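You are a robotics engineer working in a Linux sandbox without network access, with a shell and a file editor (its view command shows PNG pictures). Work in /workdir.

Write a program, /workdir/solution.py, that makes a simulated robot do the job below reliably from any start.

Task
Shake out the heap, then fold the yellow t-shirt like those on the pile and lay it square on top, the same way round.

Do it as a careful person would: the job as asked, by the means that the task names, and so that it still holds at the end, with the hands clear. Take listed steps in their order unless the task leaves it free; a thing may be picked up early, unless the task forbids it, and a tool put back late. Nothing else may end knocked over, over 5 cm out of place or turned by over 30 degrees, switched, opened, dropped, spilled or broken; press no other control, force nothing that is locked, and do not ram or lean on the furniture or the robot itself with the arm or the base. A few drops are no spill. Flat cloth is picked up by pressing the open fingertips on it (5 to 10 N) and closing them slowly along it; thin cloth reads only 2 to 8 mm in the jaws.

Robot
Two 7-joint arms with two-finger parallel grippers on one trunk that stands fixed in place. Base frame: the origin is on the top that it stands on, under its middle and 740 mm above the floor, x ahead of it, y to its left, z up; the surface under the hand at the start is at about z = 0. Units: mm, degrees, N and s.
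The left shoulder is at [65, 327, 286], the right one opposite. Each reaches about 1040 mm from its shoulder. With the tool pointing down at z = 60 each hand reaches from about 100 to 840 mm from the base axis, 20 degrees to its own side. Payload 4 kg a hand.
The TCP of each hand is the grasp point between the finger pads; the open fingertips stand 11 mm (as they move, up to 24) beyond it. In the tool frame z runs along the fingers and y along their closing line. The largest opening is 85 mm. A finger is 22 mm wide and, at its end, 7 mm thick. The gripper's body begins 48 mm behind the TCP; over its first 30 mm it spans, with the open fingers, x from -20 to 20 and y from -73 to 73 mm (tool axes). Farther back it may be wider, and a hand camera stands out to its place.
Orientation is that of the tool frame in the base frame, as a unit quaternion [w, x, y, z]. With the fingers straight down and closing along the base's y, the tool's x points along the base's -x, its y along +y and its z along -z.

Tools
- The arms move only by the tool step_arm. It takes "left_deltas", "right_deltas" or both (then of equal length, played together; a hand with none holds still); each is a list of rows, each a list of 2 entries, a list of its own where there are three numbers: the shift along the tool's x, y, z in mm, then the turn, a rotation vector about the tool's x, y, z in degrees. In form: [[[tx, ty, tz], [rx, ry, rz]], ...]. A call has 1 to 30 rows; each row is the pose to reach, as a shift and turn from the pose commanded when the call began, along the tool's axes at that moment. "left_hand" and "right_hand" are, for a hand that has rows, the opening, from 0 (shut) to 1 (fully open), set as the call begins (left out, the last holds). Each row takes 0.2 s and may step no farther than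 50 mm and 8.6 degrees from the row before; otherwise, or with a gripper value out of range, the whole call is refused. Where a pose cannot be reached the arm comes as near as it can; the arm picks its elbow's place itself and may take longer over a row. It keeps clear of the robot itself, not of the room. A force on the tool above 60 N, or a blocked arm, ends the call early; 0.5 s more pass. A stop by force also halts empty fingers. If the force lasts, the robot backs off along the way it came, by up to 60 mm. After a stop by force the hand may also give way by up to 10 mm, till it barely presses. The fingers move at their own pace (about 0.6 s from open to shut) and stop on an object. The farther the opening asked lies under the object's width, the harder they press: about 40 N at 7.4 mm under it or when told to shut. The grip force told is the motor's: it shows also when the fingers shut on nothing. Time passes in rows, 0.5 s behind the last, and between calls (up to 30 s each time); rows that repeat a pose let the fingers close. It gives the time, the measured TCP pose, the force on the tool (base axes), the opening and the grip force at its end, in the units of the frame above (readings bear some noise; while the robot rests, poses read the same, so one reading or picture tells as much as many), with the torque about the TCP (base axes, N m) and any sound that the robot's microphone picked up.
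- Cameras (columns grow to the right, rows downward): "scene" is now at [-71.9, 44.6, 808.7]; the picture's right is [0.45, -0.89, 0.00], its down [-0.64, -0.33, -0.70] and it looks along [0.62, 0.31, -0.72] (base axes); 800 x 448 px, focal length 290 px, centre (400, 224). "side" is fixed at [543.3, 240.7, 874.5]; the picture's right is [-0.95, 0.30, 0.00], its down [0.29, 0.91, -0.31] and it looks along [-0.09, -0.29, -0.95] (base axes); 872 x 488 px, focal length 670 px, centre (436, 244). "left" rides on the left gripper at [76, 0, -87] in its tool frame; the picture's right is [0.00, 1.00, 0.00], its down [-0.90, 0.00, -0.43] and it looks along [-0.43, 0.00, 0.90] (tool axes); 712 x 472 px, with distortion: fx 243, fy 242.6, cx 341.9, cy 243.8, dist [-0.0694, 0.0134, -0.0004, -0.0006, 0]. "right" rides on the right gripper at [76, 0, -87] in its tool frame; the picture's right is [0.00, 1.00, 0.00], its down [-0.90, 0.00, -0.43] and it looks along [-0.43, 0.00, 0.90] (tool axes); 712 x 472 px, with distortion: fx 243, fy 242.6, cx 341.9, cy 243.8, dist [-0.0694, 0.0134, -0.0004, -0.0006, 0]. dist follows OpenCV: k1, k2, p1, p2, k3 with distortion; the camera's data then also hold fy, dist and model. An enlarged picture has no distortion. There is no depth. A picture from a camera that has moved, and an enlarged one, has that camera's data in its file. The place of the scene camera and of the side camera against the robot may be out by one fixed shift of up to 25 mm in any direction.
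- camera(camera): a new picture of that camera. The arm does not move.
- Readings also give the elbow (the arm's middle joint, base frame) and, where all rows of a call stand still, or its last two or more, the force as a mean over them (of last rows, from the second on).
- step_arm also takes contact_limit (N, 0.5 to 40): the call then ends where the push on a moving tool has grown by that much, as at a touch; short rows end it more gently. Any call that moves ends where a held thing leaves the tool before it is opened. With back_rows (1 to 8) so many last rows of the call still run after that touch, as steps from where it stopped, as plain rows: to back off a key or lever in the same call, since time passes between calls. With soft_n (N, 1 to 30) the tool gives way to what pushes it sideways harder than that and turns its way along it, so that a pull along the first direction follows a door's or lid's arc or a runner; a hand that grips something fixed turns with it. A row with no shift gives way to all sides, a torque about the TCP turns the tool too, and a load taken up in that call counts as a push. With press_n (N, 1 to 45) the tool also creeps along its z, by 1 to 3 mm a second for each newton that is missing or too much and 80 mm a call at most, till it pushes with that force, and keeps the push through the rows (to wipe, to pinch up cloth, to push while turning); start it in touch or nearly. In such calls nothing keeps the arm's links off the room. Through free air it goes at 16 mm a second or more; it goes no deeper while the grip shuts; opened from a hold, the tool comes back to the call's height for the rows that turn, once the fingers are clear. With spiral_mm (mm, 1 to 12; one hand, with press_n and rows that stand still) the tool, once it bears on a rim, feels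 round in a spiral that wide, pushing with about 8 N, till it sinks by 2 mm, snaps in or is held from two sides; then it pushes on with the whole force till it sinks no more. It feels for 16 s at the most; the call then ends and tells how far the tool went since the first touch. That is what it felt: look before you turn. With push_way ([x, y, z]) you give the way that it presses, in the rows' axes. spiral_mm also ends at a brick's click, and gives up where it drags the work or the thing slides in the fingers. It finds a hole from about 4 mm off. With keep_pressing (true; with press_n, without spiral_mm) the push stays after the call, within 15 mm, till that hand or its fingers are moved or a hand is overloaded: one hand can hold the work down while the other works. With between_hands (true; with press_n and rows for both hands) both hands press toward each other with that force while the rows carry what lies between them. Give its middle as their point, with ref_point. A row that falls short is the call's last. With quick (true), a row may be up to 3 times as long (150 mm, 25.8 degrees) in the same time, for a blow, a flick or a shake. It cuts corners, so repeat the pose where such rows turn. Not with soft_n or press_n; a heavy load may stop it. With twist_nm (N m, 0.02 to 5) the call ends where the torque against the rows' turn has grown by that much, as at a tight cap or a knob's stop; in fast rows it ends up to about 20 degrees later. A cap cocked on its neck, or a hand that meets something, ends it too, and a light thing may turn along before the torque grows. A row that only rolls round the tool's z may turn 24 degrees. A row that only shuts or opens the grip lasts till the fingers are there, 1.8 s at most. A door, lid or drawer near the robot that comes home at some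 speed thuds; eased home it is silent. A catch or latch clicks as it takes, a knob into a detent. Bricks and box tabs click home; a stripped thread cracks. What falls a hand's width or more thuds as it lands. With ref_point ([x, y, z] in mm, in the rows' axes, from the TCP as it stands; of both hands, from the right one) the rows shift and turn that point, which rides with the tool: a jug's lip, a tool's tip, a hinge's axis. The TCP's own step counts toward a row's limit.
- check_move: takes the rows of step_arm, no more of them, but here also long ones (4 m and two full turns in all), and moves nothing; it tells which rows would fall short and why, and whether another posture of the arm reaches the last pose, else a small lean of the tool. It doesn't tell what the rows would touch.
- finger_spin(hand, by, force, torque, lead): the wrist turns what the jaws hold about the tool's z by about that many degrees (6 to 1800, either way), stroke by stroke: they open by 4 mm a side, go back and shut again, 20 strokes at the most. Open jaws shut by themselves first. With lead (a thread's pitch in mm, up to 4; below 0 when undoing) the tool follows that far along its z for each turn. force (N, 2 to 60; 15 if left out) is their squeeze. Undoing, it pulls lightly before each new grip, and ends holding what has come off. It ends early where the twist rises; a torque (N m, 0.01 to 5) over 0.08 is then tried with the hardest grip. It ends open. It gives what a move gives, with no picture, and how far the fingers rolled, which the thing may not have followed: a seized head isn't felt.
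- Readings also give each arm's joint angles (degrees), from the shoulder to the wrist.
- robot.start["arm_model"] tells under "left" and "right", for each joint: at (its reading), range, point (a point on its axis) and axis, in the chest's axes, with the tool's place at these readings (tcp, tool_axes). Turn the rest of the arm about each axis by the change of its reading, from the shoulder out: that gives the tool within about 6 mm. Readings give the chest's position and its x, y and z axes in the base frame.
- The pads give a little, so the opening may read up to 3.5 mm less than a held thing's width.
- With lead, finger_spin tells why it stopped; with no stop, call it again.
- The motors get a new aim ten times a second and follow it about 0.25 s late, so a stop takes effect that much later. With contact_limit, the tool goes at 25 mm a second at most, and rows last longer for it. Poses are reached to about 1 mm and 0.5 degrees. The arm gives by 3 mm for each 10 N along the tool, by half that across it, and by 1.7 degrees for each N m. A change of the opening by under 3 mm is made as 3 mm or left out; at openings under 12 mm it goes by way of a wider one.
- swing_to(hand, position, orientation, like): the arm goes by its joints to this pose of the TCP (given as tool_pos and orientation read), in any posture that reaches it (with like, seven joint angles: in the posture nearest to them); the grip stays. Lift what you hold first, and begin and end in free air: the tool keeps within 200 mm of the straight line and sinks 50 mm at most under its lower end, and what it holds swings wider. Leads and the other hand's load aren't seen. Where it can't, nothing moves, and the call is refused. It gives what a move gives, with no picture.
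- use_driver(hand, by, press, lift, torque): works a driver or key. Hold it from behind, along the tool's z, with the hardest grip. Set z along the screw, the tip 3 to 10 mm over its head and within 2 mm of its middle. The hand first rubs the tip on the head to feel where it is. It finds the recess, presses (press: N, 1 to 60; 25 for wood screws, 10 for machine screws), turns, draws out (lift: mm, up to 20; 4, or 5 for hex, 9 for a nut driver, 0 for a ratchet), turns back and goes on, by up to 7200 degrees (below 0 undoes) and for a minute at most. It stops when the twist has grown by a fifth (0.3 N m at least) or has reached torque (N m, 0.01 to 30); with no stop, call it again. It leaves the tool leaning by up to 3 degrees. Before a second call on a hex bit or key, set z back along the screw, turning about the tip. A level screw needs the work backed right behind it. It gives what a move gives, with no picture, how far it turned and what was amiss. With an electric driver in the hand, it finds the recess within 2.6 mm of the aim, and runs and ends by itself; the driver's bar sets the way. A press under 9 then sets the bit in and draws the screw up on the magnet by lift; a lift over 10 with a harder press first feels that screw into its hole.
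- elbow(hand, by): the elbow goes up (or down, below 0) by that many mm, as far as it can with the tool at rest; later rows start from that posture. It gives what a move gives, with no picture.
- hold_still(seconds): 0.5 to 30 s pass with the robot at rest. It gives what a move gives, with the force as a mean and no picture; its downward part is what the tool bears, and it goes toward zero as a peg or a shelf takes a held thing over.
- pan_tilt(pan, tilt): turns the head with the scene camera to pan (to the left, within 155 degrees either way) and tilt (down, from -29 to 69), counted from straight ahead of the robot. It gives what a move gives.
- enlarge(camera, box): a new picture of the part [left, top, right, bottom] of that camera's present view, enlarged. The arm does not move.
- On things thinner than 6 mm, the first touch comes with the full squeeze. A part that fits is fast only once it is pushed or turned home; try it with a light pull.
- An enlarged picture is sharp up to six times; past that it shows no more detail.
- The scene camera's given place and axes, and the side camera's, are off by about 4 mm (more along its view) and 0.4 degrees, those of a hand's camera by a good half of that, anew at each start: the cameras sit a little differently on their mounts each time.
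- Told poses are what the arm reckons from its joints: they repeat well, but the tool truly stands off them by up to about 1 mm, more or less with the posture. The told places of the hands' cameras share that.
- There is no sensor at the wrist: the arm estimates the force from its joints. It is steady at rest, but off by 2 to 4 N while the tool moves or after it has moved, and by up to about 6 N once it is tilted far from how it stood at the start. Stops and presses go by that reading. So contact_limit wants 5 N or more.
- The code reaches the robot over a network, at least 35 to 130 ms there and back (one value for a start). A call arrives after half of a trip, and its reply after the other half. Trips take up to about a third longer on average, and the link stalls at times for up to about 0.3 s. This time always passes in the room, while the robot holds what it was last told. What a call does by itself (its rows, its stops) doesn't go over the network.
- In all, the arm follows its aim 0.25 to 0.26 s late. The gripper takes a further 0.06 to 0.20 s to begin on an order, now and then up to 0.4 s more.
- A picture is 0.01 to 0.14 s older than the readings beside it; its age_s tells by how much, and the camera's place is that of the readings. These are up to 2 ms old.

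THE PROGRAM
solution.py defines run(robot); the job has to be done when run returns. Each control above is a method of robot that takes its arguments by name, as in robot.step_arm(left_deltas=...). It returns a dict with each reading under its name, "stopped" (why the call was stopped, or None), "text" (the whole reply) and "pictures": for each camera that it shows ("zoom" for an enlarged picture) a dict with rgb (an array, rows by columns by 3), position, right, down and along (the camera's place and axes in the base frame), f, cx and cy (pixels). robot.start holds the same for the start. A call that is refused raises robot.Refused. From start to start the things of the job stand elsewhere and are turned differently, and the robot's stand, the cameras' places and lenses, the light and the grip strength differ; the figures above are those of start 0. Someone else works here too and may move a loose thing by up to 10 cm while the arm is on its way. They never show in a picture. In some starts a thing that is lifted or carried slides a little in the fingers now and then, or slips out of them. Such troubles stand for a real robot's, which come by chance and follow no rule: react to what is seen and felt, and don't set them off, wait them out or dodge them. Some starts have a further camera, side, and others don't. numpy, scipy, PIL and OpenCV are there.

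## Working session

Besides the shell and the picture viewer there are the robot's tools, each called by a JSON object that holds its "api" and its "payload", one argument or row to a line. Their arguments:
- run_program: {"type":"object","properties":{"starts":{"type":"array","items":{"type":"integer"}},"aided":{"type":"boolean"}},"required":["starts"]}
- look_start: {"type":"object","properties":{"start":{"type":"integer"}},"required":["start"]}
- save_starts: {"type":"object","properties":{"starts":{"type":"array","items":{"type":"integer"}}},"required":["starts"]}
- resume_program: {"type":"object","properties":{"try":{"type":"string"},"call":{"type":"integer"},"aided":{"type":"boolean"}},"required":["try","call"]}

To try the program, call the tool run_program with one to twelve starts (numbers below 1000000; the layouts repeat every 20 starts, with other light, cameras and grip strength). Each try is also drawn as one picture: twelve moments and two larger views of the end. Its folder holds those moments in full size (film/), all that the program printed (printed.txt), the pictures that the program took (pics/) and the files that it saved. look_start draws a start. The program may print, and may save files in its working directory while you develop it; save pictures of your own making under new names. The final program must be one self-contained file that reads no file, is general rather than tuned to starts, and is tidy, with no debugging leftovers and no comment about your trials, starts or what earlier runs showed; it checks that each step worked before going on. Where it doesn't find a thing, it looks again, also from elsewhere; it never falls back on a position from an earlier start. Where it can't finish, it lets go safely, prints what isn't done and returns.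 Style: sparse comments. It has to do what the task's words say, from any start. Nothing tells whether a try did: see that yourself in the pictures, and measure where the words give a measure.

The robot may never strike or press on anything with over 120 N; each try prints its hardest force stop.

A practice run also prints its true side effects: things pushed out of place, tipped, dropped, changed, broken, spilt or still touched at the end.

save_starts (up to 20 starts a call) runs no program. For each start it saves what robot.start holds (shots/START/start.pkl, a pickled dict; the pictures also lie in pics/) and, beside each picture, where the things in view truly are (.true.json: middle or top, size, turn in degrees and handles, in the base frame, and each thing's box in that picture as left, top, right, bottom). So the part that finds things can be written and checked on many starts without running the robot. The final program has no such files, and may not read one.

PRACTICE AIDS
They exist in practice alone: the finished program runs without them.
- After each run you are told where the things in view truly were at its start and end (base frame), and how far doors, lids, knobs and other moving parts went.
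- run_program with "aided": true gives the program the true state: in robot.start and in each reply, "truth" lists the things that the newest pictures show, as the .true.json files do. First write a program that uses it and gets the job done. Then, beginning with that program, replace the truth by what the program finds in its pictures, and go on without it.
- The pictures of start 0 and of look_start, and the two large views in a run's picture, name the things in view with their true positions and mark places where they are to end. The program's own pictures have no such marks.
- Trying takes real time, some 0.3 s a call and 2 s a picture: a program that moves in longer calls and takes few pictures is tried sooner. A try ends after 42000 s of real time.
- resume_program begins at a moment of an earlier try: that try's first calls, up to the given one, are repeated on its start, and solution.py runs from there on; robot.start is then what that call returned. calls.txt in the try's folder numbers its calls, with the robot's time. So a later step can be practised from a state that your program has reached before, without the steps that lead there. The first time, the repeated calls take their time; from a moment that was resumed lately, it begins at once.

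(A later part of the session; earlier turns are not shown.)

View /workdir/v/a.png

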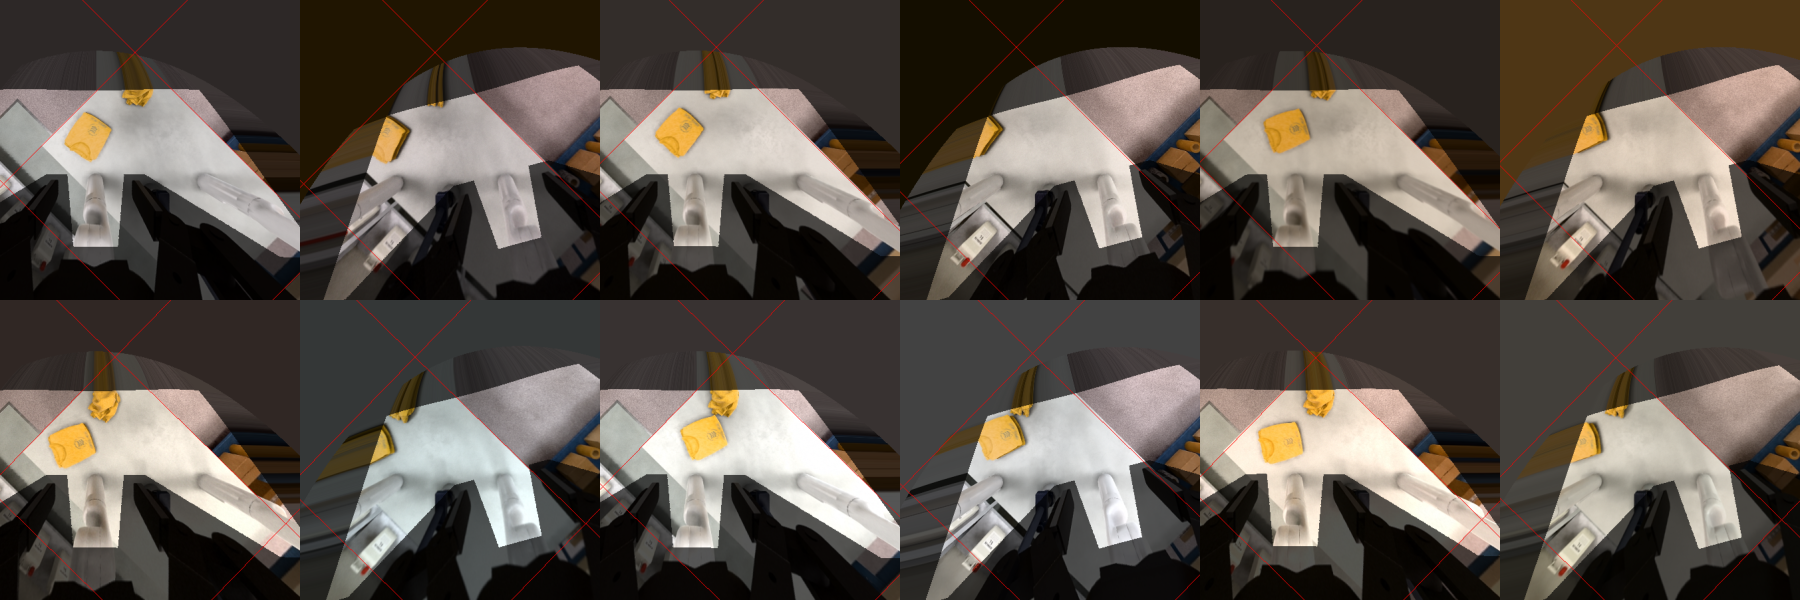

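```bash
cd /workdir && ls -la . src tools runs && wc -l src/*.py tools/*.py
```

```text
.:
total 60
drwxr-xr-x  9 agent agent  4096 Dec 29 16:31 .
drwxr-xr-x 22 root  root   4096 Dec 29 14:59 ..
drwxr-xr-x  2 agent agent  4096 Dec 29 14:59 pics
drwxr-xr-x 19 agent agent  4096 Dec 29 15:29 runs
drwxr-xr-x 22 agent agent  4096 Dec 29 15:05 shots
-rw-r--r--  1 agent agent 19912 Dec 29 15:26 solution.py
drwxr-xr-x  2 agent agent  4096 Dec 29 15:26 src
drwxr-xr-x  3 agent agent  4096 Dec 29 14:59 start0
drwxr-xr-x  2 agent agent  4096 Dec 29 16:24 tools
drwxr-xr-x  2 agent agent  4096 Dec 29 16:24 v

runs:
total 76
drwxr-xr-x 19 agent agent 4096 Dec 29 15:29 .
drwxr-xr-x  9 agent agent 4096 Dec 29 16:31 ..
drwxr-xr-x  4 agent agent 4096 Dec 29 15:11 002_start0
drwxr-xr-x  4 agent agent 4096 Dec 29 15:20 003_start0
drwxr-xr-x  4 agent agent 4096 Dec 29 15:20 003_start15
drwxr-xr-x  4 agent agent 4096 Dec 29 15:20 003_start4
drwxr-xr-x  4 agent agent 4096 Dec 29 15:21 003_start8
drwxr-xr-x  4 agent agent 4096 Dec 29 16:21 004_start0
drwxr-xr-x  4 agent agent 4096 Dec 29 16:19 004_start1
drwxr-xr-x  4 agent agent 4096 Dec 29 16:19 004_start10
drwxr-xr-x  4 agent agent 4096 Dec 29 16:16 004_start11
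drwxr-xr-x  4 agent agent 4096 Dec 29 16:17 004_start12
drwxr-xr-x  4 agent agent 4096 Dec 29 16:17 004_start13
drwxr-xr-x  4 agent agent 4096 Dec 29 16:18 004_start15
drwxr-xr-x  4 agent agent 4096 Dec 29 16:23 004_start18
drwxr-xr-x  4 agent agent 4096 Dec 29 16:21 004_start2
drwxr-xr-x  4 agent agent 4096 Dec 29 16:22 004_start3
drwxr-xr-x  4 agent agent 4096 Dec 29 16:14 004_start7
drwxr-xr-x  4 agent agent 4096 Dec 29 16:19 004_start9

src:
total 52
drwxr-xr-x 2 agent agent 4096 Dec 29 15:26 .
drwxr-xr-x 9 agent agent 4096 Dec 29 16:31 ..
-rw-r--r-- 1 agent agent 1847 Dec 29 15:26 devlog.py
-rw-r--r-- 1 agent agent  645 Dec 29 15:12 e2.py
-rw-r--r-- 1 agent agent 5633 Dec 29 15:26 e3.py
-rw-r--r-- 1 agent agent  452 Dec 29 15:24 head.py
-rw-r--r-- 1 agent agent 4591 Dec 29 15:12 lib0.py
-rw-r--r-- 1 agent agent 7295 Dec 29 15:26 motion.py
-rw-r--r-- 1 agent agent 5160 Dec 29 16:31 vision.py

tools:
total 48
drwxr-xr-x 2 agent agent 4096 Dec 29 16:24 .
drwxr-xr-x 9 agent agent 4096 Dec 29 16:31 ..
-rw-r--r-- 1 agent agent  360 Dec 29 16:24 env.py
-rw-r--r-- 1 agent agent  960 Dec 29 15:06 geo.py
-rw-r--r-- 1 agent agent 4138 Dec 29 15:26 mock.py
-rw-r--r-- 1 agent agent  941 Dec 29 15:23 reach.py
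-rw-r--r-- 1 agent agent  800 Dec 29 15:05 sheet.py
-rw-r--r-- 1 agent agent  470 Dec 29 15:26 t_mock.py
-rw-r--r-- 1 agent agent  670 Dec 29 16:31 t_table.py
-rw-r--r-- 1 agent agent 5613 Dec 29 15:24 tables.pkl
   25 src/devlog.py
   13 src/e2.py
   96 src/e3.py
   24 src/head.py
   83 src/lib0.py
  145 src/motion.py
  118 src/vision.py
    7 tools/env.py
   20 tools/geo.py
   68 tools/mock.py
   22 tools/reach.py
   15 tools/sheet.py
   13 tools/t_mock.py
   15 tools/t_table.py
  664 total
```

```bash
cd /workdir && cat src/head.py src/vision.py src/motion.py src/devlog.py
```

```text
import numpy as np
import cv2
from scipy import ndimage as ndi, optimize
from scipy.spatial.transform import Rotation as Rot

UP = np.array([0.0, 0.0, 1.0])


def vec(*a):
    return np.hstack(a).astype(float)


def unit(v):
    return np.asarray(v, float) / (np.linalg.norm(v) + 1e-9)


def way(degrees):
    return np.array([np.cos(np.radians(degrees)), np.sin(np.radians(degrees))])


def bearing(v):
    return np.degrees(np.arctan2(v[1], v[0]))


# ---------------------------------------------------------------- pictures

def project(pic, pts):
    d = np.asarray(pts, float) - pic['position']
    z = d @ pic['along']
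    x, y = d @ pic['right'] / np.maximum(z, 1), d @ pic['down'] / np.maximum(z, 1)
    ok = z > 10
    if pic.get('dist') is not None:
        k1, k2, p1, p2, k3 = pic['dist']
        r = np.minimum(x * x + y * y, 5)
        ok &= r < 5
        s = 1 + r * (k1 + r * (k2 + r * k3))
        x, y = x * s + 2 * p1 * x * y + p2 * (r + 2 * x * x), y * s + p1 * (r + 2 * y * y) + 2 * p2 * x * y
    u, v = pic['cx'] + pic['f'] * x, pic['cy'] + pic.get('fy', pic['f']) * y
    return np.where(ok, u, -1e4), np.where(ok, v, -1e4)


def sample(pic, pts, image=None):
    """The picture's values at these places, and whether each is in view."""
    image = pic['rgb'] if image is None else image
    u, v = project(pic, pts)
    seen = (u > 1) & (v > 1) & (u < image.shape[1] - 1) & (v < image.shape[0] - 1)
    u, v = (np.clip(c - .5, -9, 9999).astype(np.float32) for c in (u, v))
    return cv2.remap(image, u, v, cv2.INTER_LINEAR, borderMode=cv2.BORDER_REPLICATE), seen


class Grid:
    """A level raster: columns along the heading, rows along the heading plus 90 degrees."""

    def __init__(self, centre, half, res, heading=0.0):
        self.centre, self.res = np.array(centre[:2], float), res
        self.axes = np.array([way(heading), way(heading + 90)])
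        self.n = int(half / res)
        k = np.arange(-self.n, self.n + 1)
        self.xy = self.place(np.stack(np.meshgrid(k, k), -1) + self.n)

    def place(self, cell):
        return self.centre + (np.asarray(cell, float) - self.n) * self.res @ self.axes

    def cell(self, xy):
        return (np.asarray(xy, float)[..., :2] - self.centre) @ self.axes.T / self.res + self.n

    def at(self, z):
        return np.dstack([self.xy, np.broadcast_to(z, self.xy.shape[:2])])

    def fill(self, polygon):
        mask = np.zeros(self.xy.shape[:2], np.uint8)
        return cv2.fillPoly(mask, [np.round(self.cell(polygon) * 8).astype(np.int32)], 1, shift=3) > 0


def disc(radius):
    n = 2 * int(round(radius)) + 1
    return cv2.getStructuringElement(cv2.MORPH_ELLIPSE, (n, n))


def morph(mask, op, radius):
    return cv2.morphologyEx(mask.astype(np.uint8), op, disc(radius)) > 0


def hsv(rgb):
    return np.moveaxis(cv2.cvtColor(rgb.astype(np.float32) / 255, cv2.COLOR_RGB2HSV), -1, 0)


def yellow(rgb):
    hue, saturation, value = hsv(rgb)
    return (hue > 27) & (hue < 64) & (saturation > .4) & (value > .12)


def own_gripper(pic):
    """Pixels of a hand camera's picture that its gripper covers."""
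    rows, cols = pic['rgb'].shape[:2]
    if pic.get('dist') is None:
        return np.zeros((rows, cols), bool)
    x, y = np.meshgrid((np.arange(cols) - pic['cx']) / pic['f'], (np.arange(rows) - pic['cy']) / pic['f'])
    fingers = (np.abs(x) > .28 - .25 * (y - .1)) & (np.abs(x) < .52 + 1.6 * (y - .1)) & (y > .08)
    return fingers | (y > .55)


def look_down(pic, grid, z):
    """The picture laid on a level at height z, and where it shows that level."""
    rgb, seen = sample(pic, grid.at(z))
    hidden, _ = sample(pic, grid.at(z), own_gripper(pic).astype(np.uint8))
    return rgb, seen & (hidden == 0)


def find_table(pics):
    """The table's outline as four (outward normal, offset) pairs."""
    grid = Grid((250, 0), 1000, 5)
    near = np.linalg.norm(grid.xy - (220, 0), axis=2) < 220
    votes = weight = 0
    for pic in pics:
        rgb, seen = look_down(pic, grid, 0)
        log = np.log(pic['rgb'].astype(np.float32) + 10)
        grey = log.mean(2)
        grain = cv2.medianBlur(np.abs(cv2.GaussianBlur(grey, (0, 0), .7) - cv2.GaussianBlur(grey, (0, 0), 2)), 5)
        tone = np.dstack([cv2.GaussianBlur(log - grey[..., None], (0, 0), 1.2), grey * .06, np.minimum(grain, .02) * 3])
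        tone = np.dstack([sample(pic, grid.at(0), tone[..., i].copy())[0] for i in range(5)])
        cloth = morph(yellow(rgb), cv2.MORPH_DILATE, 2)
        if (near & seen & ~cloth).sum() < 300:
            continue
        apart = np.linalg.norm(tone - np.median(tone[near & seen & ~cloth], axis=0), axis=2)
        trust = (seen & ~cloth) * (1.0 if pic.get('dist') is not None else .4)
        votes, weight = votes + trust * np.clip(2 - apart / .03, 0, 1), weight + trust
    known = weight > 0
    places, top = grid.xy[known], (votes / np.maximum(weight, 1e-6))[known] - .5

    def outline(heading):
        normals = np.array([way(heading + 90 * k) for k in range(4)])
        reach = places @ normals.T
        offsets, total = np.full(4, 200.0), 0
        for k in list(range(4)) * 3:
            within = (np.delete(reach < offsets, k, 1)).all(1)
            gain = np.cumsum(np.bincount(((reach[within, k] + 2000) / 4).astype(int), top[within], 1000))
            offsets[k], total = (550 + gain[550:].argmax() + 1) * 4 - 2000, gain[550:].max()
        return total, heading, list(zip(normals, offsets))

    heading = max((outline(a) for a in np.arange(0, 90, 5.0)), key=lambda o: o[0])[1]
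    return max((outline(heading + d) for d in np.arange(-3, 3.1, .75)), key=lambda o: o[0])[2]
# ---------------------------------------------------------------- arms

HANDS = ('left', 'right')
OTHER = {'left': 'right', 'right': 'left'}


def wrap(degrees, span=360.0):
    return (degrees + span / 2) % span - span / 2


class Arms:
    """Moves the hands through poses [x, y, z, yaw, tilt].

    Yaw is the bearing of the hand's camera side; tilt leans the fingers away from the shoulder
    and grows by itself where the arm would not reach otherwise.
    """

    def __init__(self, robot):
        self.robot, self.now = robot, robot.start
        self.shoulder, self.links = {}, {}
        for hand in HANDS:
            model = robot.start['arm_model'][hand]
            joints = np.array(model['point']) + robot.start['chest position']
            self.shoulder[hand] = vec(joints[0][:2], joints[1][2])
            ends = np.vstack([joints[[1, 3, 5]], vec(model['tcp']) + robot.start['chest position']])
            self.links[hand] = np.linalg.norm(np.diff(ends, axis=0), axis=1)
        self.pose = {}

    def place(self, hand):
        return vec(self.now[hand + '_tool_pos'])

    def turn(self, hand):
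        return Rot.from_quat(np.roll(self.now[hand + '_orientation'], -1))

    def width(self, hand):
        return self.now[hand + '_grip_width']

    def force(self, hand):
        return vec(self.now[hand + '_ft_force'])

    def heading(self, hand, p):
        return bearing(vec(p)[:2] - self.shoulder[hand][:2])

    def jaw_yaw(self, hand, p, closing):
        """The yaw that closes the jaws along this bearing with the wrist nearest its middle."""
        heading = self.heading(hand, p)
        return heading + wrap(closing + 90 - heading, 180)

    def bends(self, hand, p, tilt):
        """Shoulder, elbow and wrist angles with the elbow straight above the arm's line."""
        upper, fore, tool = self.links[hand]
        d = vec(p)[:3] - self.shoulder[hand]
        r = np.hypot(d[0], d[1]) - tool * np.sin(np.radians(tilt))
        z = d[2] + tool * np.cos(np.radians(tilt))
        elbow = np.arccos(np.clip((r * r + z * z - upper ** 2 - fore ** 2) / (2 * upper * fore), -1, 1))
        shoulder = np.arctan2(r, z) - np.arctan2(fore * np.sin(elbow), upper + fore * np.cos(elbow))
        return np.degrees(shoulder), np.degrees(elbow), 180 - tilt - np.degrees(shoulder + elbow)

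    def lean(self, hand, p, wanted=0.0):
        """The reachable tilt nearest to the wanted one, or None."""
        tilts = np.arange(-50, 100, .5)
        _, elbow, wrist = self.bends(hand, p, tilts)
        tilts = tilts[(elbow > 30) & (elbow < 138) & (np.abs(wrist) < 106)]
        return tilts[np.argmin(np.abs(tilts - wanted))] if len(tilts) else None

    def orientation(self, hand, pose):
        tilt = self.lean(hand, pose, pose[4])
        axis = vec(way(self.heading(hand, pose) - 90), 0)
        return (Rot.from_rotvec(axis * (pose[4] if tilt is None else tilt), degrees=True)
                * Rot.from_euler('ZX', [pose[3], 180], degrees=True))

    def swing(self, hand, pose):
        bends = self.bends(hand, pose, self.lean(hand, pose, pose[4]))
        side = 1 if hand == 'right' else -1
        heading = self.heading(hand, pose)
        like = [side * heading, bends[0], 0, bends[1], 0, bends[2], side * wrap(heading - pose[3])]
        self.now = self.robot.swing_to(hand=hand, position=pose[:3].tolist(), like=[float(a) for a in like],
                                       orientation=np.roll(self.orientation(hand, pose).as_quat(), 1).tolist())
        self.pose[hand] = pose

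    def rows(self, ways, step, twist):
        """Cuts a list of {hand: pose} into rows no longer than step and twist."""
        hands = [h for h in HANDS if any(h in w for w in ways)]
        at = {h: self.pose[h] for h in hands}
        rows = [{h: (self.place(h), self.turn(h)) for h in hands}]
        for goal in ways:
            goal = {h: goal.get(h, at[h]) for h in hands}
            fine = [rows[-1]]
            n = int(max(np.abs(goal[h] - at[h]).max() for h in hands) / 12) + 1
            for k in np.arange(1, n + 1) / n:
                poses = {h: at[h] + (goal[h] - at[h]) * k for h in hands}
                fine.append({h: (p[:3], self.orientation(h, p)) for h, p in poses.items()})
            cost = np.cumsum([0] + [max(max(np.linalg.norm(b[h][0] - a[h][0]) / step,
                                            np.degrees((a[h][1].inv() * b[h][1]).magnitude()) / twist)
                                        for h in hands) + 1e-6 for a, b in zip(fine, fine[1:])])
            for c in np.linspace(0, cost[-1], int(np.ceil(cost[-1])) + 1)[1:]:
                i = min(np.searchsorted(cost, c), n)
                a, b, k = fine[i - 1], fine[i], (c - cost[i - 1]) / (cost[i] - cost[i - 1])
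                rows.append({h: (a[h][0] + k * (b[h][0] - a[h][0]),
                                 a[h][1] * Rot.from_rotvec(k * (a[h][1].inv() * b[h][1]).as_rotvec())) for h in hands})
            at = goal
        return rows[1:], at

    def move(self, *ways, step=46, grip=None, **options):
        """Runs through the poses; tells whether the hands got to the last."""
        quick = step > 48
        ways = list(ways) + [{h: self.pose[h] for h in grip or {} if not any(h in w for w in ways)}] * 0
        for hand in grip or {}:
            ways[0] = {hand: self.pose[hand], **ways[0]}
        rows, goal = self.rows(ways, step, 16 if quick else 8)
        if quick:
            options['quick'] = True
        for first in range(0, len(rows), 30):
            part, call = rows[first:first + 30], {}
            for hand in goal:
                origin, back = self.place(hand), self.turn(hand).inv()
                call[hand + '_deltas'] = [[back.apply(r[hand][0] - origin).tolist(),
                                           (back * r[hand][1]).as_rotvec(degrees=True).tolist()] for r in part]
                if hand in (grip or {}):
                    call[hand + '_hand'] = grip[hand] / 85
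            self.now = self.robot.step_arm(**call, **options)
            if self.now['stopped'] or any(np.linalg.norm(self.place(h) - part[-1][h][0]) > 25 for h in goal):
                break
        arrived = all(np.linalg.norm(self.place(h) - goal[h][:3]) < 12 for h in goal)
        for hand, pose in goal.items():
            self.pose[hand] = pose if arrived else self.read_pose(hand, pose[3])
        return arrived

    def read_pose(self, hand, near):
        p, turn = self.place(hand), self.turn(hand)
        out = way(self.heading(hand, p))
        fingers = turn.apply(UP)
        tilt = np.degrees(np.arctan2(fingers[:2] @ out, -fingers[2]))
        level = Rot.from_rotvec(vec(out[1], -out[0], 0) * -tilt, degrees=True) * turn
        return vec(p, near + wrap(bearing(level.apply([1, 0, 0])) - near), tilt)

    def at(self, hand, xy=None, z=None, yaw=None, tilt=None):
        """The hand's present pose with these parts changed."""
        p = self.pose[hand]
        return vec(p[:2] if xy is None else xy[:2], *[old if new is None else new for old, new in zip(p[2:], (z, yaw, tilt))])

    def picture(self, camera, box=None):
        if box is None:
            return self.robot.camera(camera=camera)['pictures'][camera]
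        return self.robot.enlarge(camera=camera, box=[int(b) for b in box])['pictures']['zoom']
import time, pickle, sys, traceback
np.set_printoptions(precision=0, suppress=True, linewidth=200)
class Logged:
    def __init__(s, robot):
        s.r = robot; s.start = robot.start; s.Refused = robot.Refused; s.t0 = time.time(); s.n = 0; s.truth = None; s.all = robot.start.get('truth')
        s.keep(robot.start)
    def keep(s, r):
        T = [t for t in r.get('truth') or [] if 'own_corners' in t]
        if T: s.truth = T[0]
        return bool(T)
    def __getattr__(s, name):
        def call(**kw):
            L = getattr(s.r, name)(**kw); s.n += 1
            who = [f.name for f in traceback.extract_stack()[:-1] if f.name not in ('move', 'picture', 'call', '<module>', 'run', '<listcomp>', '<genexpr>', 'swing')][-2:]
            if name in ('camera', 'enlarge'):
                if s.keep(L): print(f"  #{s.n} {name} {kw['camera']} truth", np.array(s.truth['own_corners']).astype(int).tolist(), np.array(s.truth['neck']).astype(int).tolist(), s.truth['lies_open'], s.truth['top_z'], flush=True)
                else: print(f"  #{s.n} {name} {kw['camera']}", flush=True)
            elif 'time' in L:
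                ex = [l for l in L['text'].split('\n') if not l.startswith(('left_', 'right_', 'chest', 'head', 'time', 'left joints', 'right joints'))]
                n = len(kw.get('left_deltas') or kw.get('right_deltas') or [])
                hs = [h for h in ('left', 'right') if h + '_deltas' in kw or kw.get('hand') == h]
                print(f"  #{s.n} [{time.time()-s.t0:.0f}] t={L['time']} {'/'.join(who)} {name if name != 'step_arm' else n}", *[f"{h[0].upper()}{vec(L[h+'_tool_pos'])} F{vec(L[h+'_ft_force'])} w{L[h+'_grip_width']} q{vec(L[h+'_joint angles'])}" for h in hs], 'STOP ' + str(L['stopped']) if L['stopped'] else '', 'NOTE ' + str(ex) if ex else '', flush=True)
            return L
        return call
```

```bash
cd /workdir && cat src/e3.py tools/mock.py tools/env.py tools/geo.py tools/sheet.py
```

```text
TAB = {(623,85):(0,659,535),(666,207):(1,762,477),(638,301):(2,812,382),(537,203):(3,717,390),(469,-51):(4,470,529),(412,-22):(5,462,527),(527,269):(7,710,424),(480,-55):(8,470,537),(518,326):(9,770,377),(660,170):(10,775,479),(532,274):(11,720,429),(566,164):(12,662,532),(557,192):(13,712,437),(468,-64):(14,462,532),(580,90):(15,663,530),(500,-57):(17,462,537),(490,256):(18,765,382),(554,319):(19,815,332)}
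def ST(s, t): return way(45) * s + way(-45) * t
MOCK = False
def run(robot):
    robot = Logged(robot); A = Arms(robot)
    c = vec(robot.truth['centre'])
    idx, a, b = TAB[min(TAB, key=lambda k: np.hypot(*(c[:2] - k)))]
    pile = [t for t in robot.all if 'yaw' in t][0]
    pc = vec(pile['centre'])[:2]; ppoly = [pc + way(pile['yaw']) * i * 135 + way(pile['yaw'] + 90) * j * 150 for i, j in ((1, 1), (1, -1), (-1, -1), (-1, 1))]
    opening = (60, 40)[idx % 2]
    print('layout', idx, 'opening', opening)
    A.swing('left', vec(330, 330, 430, 0, 0)); A.swing('right', vec(330, -250, 430, 15, 0))
    A.now = robot.pan_tilt(pan=0, tilt=60)
    for cam in ('scene', 'left', 'right'): A.picture(cam)
    t0 = b - 190; s0 = 20 if b > 500 else 110; s1 = min(a - 60, s0 + 470)
    def pinch(h, xy, closing, w=opening):
        yaw = A.jaw_yaw(h, xy, closing)
        A.move({h: vec(xy, 110, yaw, 0)}, step=90, grip={h: w})
        tip = 24 - (57 - np.sqrt(57 ** 2 - (w / 2 - 5) ** 2))
        A.move({h: A.at(h, z=tip + 12)}, {h: A.at(h, z=tip + 4)})
        A.move({h: A.at(h)}, {h: A.at(h)}, press_n=7)
        A.pose[h][2] = A.place(h)[2]
        A.move({h: A.at(h)}, press_n=7, grip={h: 0})
        A.pose[h][2] = A.place(h)[2]
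    def tail(h, direction, near):
        pic = A.picture(h)
        if MOCK: return near
        g = Grid(near, 450, 2)
        rgb, seen = sample(pic, g.at(8)); m = morph(yellow(rgb) & seen & ~g.fill(ppoly), cv2.MORPH_OPEN, 2)
        m &= (g.xy @ way(45) < a) & (g.xy @ way(-45) < b)
        lab, n = ndi.label(m); m = lab == 1 + np.argmax(ndi.sum(m, lab, range(1, n + 1)))
        P = g.xy[m]; d = P @ direction; tip = P[d.argmax()]
        Q = P[np.linalg.norm(P - tip, axis=1) < 45]
        out = tip + unit(Q.mean(0) - tip) * 22
        print('tail', tip, out); return out
    def natural(h, xy, z, tilt=0): return vec(xy, z, A.heading(h, xy), tilt)
    R, L = 'right', 'left'
    far = np.linalg.norm(c[:2] - A.shoulder[R][:2]) > 800
    h = L if far else R
    A.move({h: natural(h, c[:2], 200)}, {h: natural(h, c[:2], 85)}, grip={h: 60}, step=90)
    A.move({h: A.at(h)}, grip={h: 0})
    ends = {R: (s1 - 40, s0 + 30), L: (s0 + 40, s1)}
    for k in range(2):
        o = OTHER[h]; sa, sb = ends[h]; top = (330, 680)[k]; low = (110, 200)[k]
        sb = sa + np.sign(sb - sa) * min(abs(sb - sa), top - low)
        rest = natural(o, A.shoulder[o][:2] + way(20 if o == L else -20) * 300, 380)
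        A.move({h: A.at(h, z=200), o: rest}, {h: natural(h, ST(sa, t0), top)}, step=70, grip={o: 85})
        if k: A.picture('scene')
        A.move({h: natural(h, ST(sb, t0), low)})
        guess = ST(sa + np.sign(sb - sa) * 40, t0)
        A.move({o: natural(o, guess - np.sign(sb - sa) * way(45) * 40, 260)}, step=90)
        A.picture('scene')
        p = tail(o, -np.sign(sb - sa) * way(45), guess)
        pinch(o, p, -45)
        A.picture(o)
        if k == 0:
            A.move({h: A.at(h, z=low + 20)}, grip={h: 85})
        h = o
    def stretch(span, z, lim):
        mid = vec(400, 0 if b > 500 else 100)
        pose = lambda d: {h: vec(mid + vec(0, sg * d / 2), z, 0, 0) for h, sg in ((L, 1), (R, -1))}
        A.move({h: A.at(h, z=max(200, A.pose[h][2])) for h in HANDS}, pose(span), step=60)
        f0 = A.force(R)[1] - A.force(L)[1]
        A.move(pose(lim), contact_limit=7, step=25)
        d = np.linalg.norm(A.place(L) - A.place(R)); print('SPAN', d, A.force(R)[1] - A.force(L)[1] - f0)
        A.now = robot.pan_tilt(pan=0 if b > 500 else 10, tilt=45)
        A.picture('scene', (230, 100, 570, 400))
        return d
    d = stretch(500, 450, 720) - 15
    sm = max(s0 + 230, d / 2 - 20)
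    line = lambda t, z: {h: vec(ST(sm + sg * d / 2, t), z, A.jaw_yaw(h, ST(sm + sg * d / 2, t0), -45) if h == R else 45, 0) for h, sg in ((L, 1), (R, -1))}
    A.move(line(max(b - 360, 130), 400), line(max(b - 360, 130) + 330, 70))
    A.now = robot.pan_tilt(pan=0, tilt=60)
    A.picture('scene', (200, 60, 600, 400))
    C = np.array(robot.truth['own_corners'])
    held = {h: int(np.argmin(np.linalg.norm(C - A.place(h), axis=1))) for h in HANDS}
    print('HELD', held, [np.linalg.norm(C[held[h]] - A.place(h)) for h in HANDS])
    want_hem = idx % 3 == 0
    h = [h for h in HANDS if (held[h] < 2) != want_hem]
    h = h[0] if h else L
    A.move({h: A.at(h, z=100)}, grip={h: 85})
    guess = ST(sm, b - 250)
    A.move({h: A.at(h, z=250)}, {h: natural(h, guess, 380)}, step=90)
    p = tail(h, -way(-45), guess)
    if want_hem and not MOCK:
        C = np.array(robot.truth['own_corners']); p = C[1 - held[OTHER[h]] % 2][:2]; p = p + unit(vec(robot.truth['centre'])[:2] - p) * 20
    pinch(h, p, 45)
    d = stretch(280 if want_hem else 430, 560, 650) - 15
    tm = max(b - 190, d / 2 - 60)
    line = lambda s, z: {h: vec(ST(s, tm + sg * d / 2), z, 20, 0) for h, sg in ((L, -1), (R, 1))}
    A.move(line(140, 500), line(600, 45))
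    A.move({h: A.at(h) for h in HANDS}, grip={L: 50, R: 50})
    A.move({h: A.at(h, z=150) for h in HANDS}, {L: natural(L, ST(s0 + 250, tm), 430), R: natural(R, vec(250, -500), 400)}, step=90, grip={L: 85, R: 85})
    A.picture(L)
    A.move({L: natural(L, vec(250, 500), 400)}, step=100)
    A.picture('scene', (200, 60, 600, 400))
"Kinematic stand-in for the robot: checks row limits and reach."
import sys,pickle,numpy as np; sys.path.insert(0,'/workdir/src')
from lib0 import Arm,Rot
class Refused(Exception): pass
class Mock:
    Refused=Refused
    def __init__(s,i):
        s.start=pickle.load(open(f'/workdir/shots/{i}/start.pkl','rb'))
        import json
        T={}
        for c in ('scene','left','right'):
            for t in json.load(open(f'/workdir/shots/{i}/pics/000_{c}.true.json'))['things']: T[tuple(t['centre'])]=t
        s.start['truth']=list(T.values())
        s.A={h:Arm(s.start['arm_model'][h],np.array(s.start['chest position'])) for h in('left','right')}
        s.q={h:np.radians(s.start[h+'_joint angles']) for h in s.A}; s.w={h:85. for h in s.A}; s.t=0; s.bad=[]; s.minsep=1e9
    def read(s,text=''):
        L={'time':round(s.t,1),'stopped':None,'text':'time'+text,'pictures':{}}
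        for h,a in s.A.items():
            p,R,P,_=a.fk(s.q[h])
            L[h+'_tool_pos']=np.round(p,1).tolist(); L[h+'_orientation']=np.round(np.roll(Rot.from_matrix(R).as_quat(),1),3).tolist()
            L[h+'_ft_force']=[0,0,0]; L[h+'_grip_width']=s.w[h]; L[h+'_grip_force']=0; L[h+'_joint angles']=np.degrees(s.q[h]).round(1).tolist(); L[h+'_elbow']=P[3].tolist()
        return L
    def swing_to(s,hand,position,orientation,like=None):
        q,e=s.A[hand].ik(np.array(position),Rot.from_quat(np.roll(orientation,-1)),np.radians(like),200)
        if e>2: raise Refused('swing')
        if np.abs(np.degrees(q)-like).max()>8: print('like differs',np.degrees(q),like)
        s.q[hand]=q; s.t+=3; return s.read()
    def sep(s):
        pts={}
        for h,a in s.A.items():
            p,R,P,_=a.fk(s.q[h]); c=[]
            for A,B,r in((P[1],P[3],48),(P[3],P[5],45),(P[5],p-R[:,2]*110,45),(p-R[:,2]*110,p-R[:,2]*48,40),(p-R[:,2]*48,p,12)):
                c+=[np.r_[A+(B-A)*k,r] for k in np.linspace(0,1,8)]
            c+=[np.r_[p+R@[76,0,-87],25],np.r_[p+R@[55,0,-160],30]]+[np.r_[p+R@[0,k*(25+s.w[h]*.35),-50],20] for k in(-1,1)]
            pts[h]=np.array(c)
        a,b=pts['left'],pts['right']
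        d=(np.linalg.norm(a[:,None,:3]-b[None,:,:3],axis=2)-a[:,None,3]-b[None,:,3]).min()
        mast=np.array([[0,0,50],[40,0,100],[0,0,150]]+[[-z*.08,0,z] for z in range(200,850,50)])
        m=min((np.linalg.norm(c[:,None,:3]-mast[None],axis=2)-c[:,None,3]-45).min() for c in(a,b))
        return d,m
    def step_arm(s,**kw):
        hs=[h for h in s.A if h+'_deltas' in kw]; n=len(kw[hs[0]+'_deltas']); assert 1<=n<=30
        k=3 if kw.get('quick') else 1; txt=''
        assert not(kw.get('quick') and ('press_n' in kw or 'soft_n' in kw))
        base={h:s.A[h].fk(s.q[h])[:2] for h in hs}; prev={h:(np.zeros(3),Rot.identity()) for h in hs}
        for h in s.A:
            if h+'_hand' in kw: assert h in hs and 0<=kw[h+'_hand']<=1; s.w[h]=max(4.,85*kw[h+'_hand'])
        for i in range(n):
            dt=.2
            for h in hs:
                assert len(kw[h+'_deltas'])==n
                t,r=kw[h+'_deltas'][i]; t=np.array(t); r=Rot.from_rotvec(r,degrees=True)
                if np.linalg.norm(t-prev[h][0])>50*k or np.degrees((prev[h][1].inv()*r).magnitude())>8.6*k: raise Refused(f'row {i} {np.linalg.norm(t-prev[h][0])} {np.degrees((prev[h][1].inv()*r).magnitude())}')
                prev[h]=(t,r); p,R=base[h]
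                q0=s.q[h].copy(); q=q0.copy(); q[2]*=.8
                q,e=s.A[h].ik(p+R@t,Rot.from_matrix(R)*r,q)
                dt=max(dt,np.degrees(np.abs(q-q0)).max()/60); s.q[h]=q
                if e>3: txt+=f'\n{h} short row {i} by {e:.0f} q {np.degrees(q).round()}'
            s.t+=dt
            d,m=s.sep()
            if d<10 or m<10: txt+=f'\nrow {i} close: arms {d:.0f} mast {m:.0f}'
            if txt: break
        if txt: s.bad.append(txt)
        s.t+=.5; return s.read(txt)
    def pan_tilt(s,**kw): s.t+=1.5; return s.read()
    def hold_still(s,seconds): s.t+=seconds; return s.read()
    def camera(s,camera): return {'pictures':{camera:s.start['pictures'][camera]},'text':''}
    def enlarge(s,camera,box): return {'pictures':{'zoom':s.start['pictures'][camera]},'text':''}
import sys,pickle,json,time,glob,re; sys.path.insert(0,'/workdir/tools')
from sheet import sheet
from geo import loadpic
exec(open('/workdir/src/head.py').read()+open('/workdir/src/vision.py').read())
np.set_printoptions(precision=0, suppress=True, linewidth=200)
def top(pic,g,z=3):
    rgb,seen=sample(pic,g.at(z)); rgb[~seen]=0; return rgb[:,:,::-1].copy()
import numpy as np, cv2, json
def loadpic(base):
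    p=json.load(open(base+'.json')); p['rgb']=cv2.imread(base+'.png')[:,:,::-1].copy()
    for k in('position','right','down','along'): p[k]=np.array(p[k],float)
    return p
def project(p,P):
    d=np.asarray(P,float)-p['position']
    z=d@p['along']; zz=np.maximum(z,1e-3); x=d@p['right']/zz; y=d@p['down']/zz
    ok=z>10
    if p.get('dist') is not None:
        k1,k2,p1,p2,k3=p['dist']; r=x*x+y*y; s=1+r*(k1+r*(k2+r*k3))
        ok&=r<4
        x,y=x*s+2*p1*x*y+p2*(r+2*x*x), y*s+p1*(r+2*y*y)+2*p2*x*y
    u=p['cx']+p['f']*x; v=p['cy']+p.get('fy',p['f'])*y
    return np.where(ok,u,-1e4),np.where(ok,v,-1e4)
def ortho(p,x0,x1,y0,y1,res,z=0):
    xs=np.arange(x1,x0,-res); ys=np.arange(y1,y0,-res)
    X,Y=np.meshgrid(xs,ys,indexing='ij')
    u,v=project(p,np.stack([X,Y,np.full_like(X,z,dtype=float)],-1))
    return cv2.remap(p['rgb'],(u-.5).astype(np.float32),(v-.5).astype(np.float32),cv2.INTER_LINEAR)
import cv2, numpy as np, sys
def sheet(ims, cols, w, labels=None):
    out=[]
    h=max(int(im.shape[0]*w/im.shape[1]) for im in ims)
    for i,im in enumerate(ims):
        r=cv2.resize(im,(w,int(im.shape[0]*w/im.shape[1])),interpolation=cv2.INTER_AREA)
        c=np.zeros((h,w,3),np.uint8); c[:r.shape[0]]=r
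        if labels: 
            cv2.putText(c,str(labels[i]),(4,16),0,0.5,(0,0,0),3);cv2.putText(c,str(labels[i]),(4,16),0,0.5,(255,255,255),1)
        out.append(c)
    while len(out)%cols: out.append(np.zeros_like(out[0]))
    return np.vstack([np.hstack(out[i:i+cols]) for i in range(0,len(out),cols)])
if __name__=='__main__':
    o,cols,w=sys.argv[1],int(sys.argv[2]),int(sys.argv[3]); fs=sys.argv[4:]
    cv2.imwrite(o,sheet([cv2.imread(f) for f in fs],cols,w,[f[-32:] for f in fs]))
```

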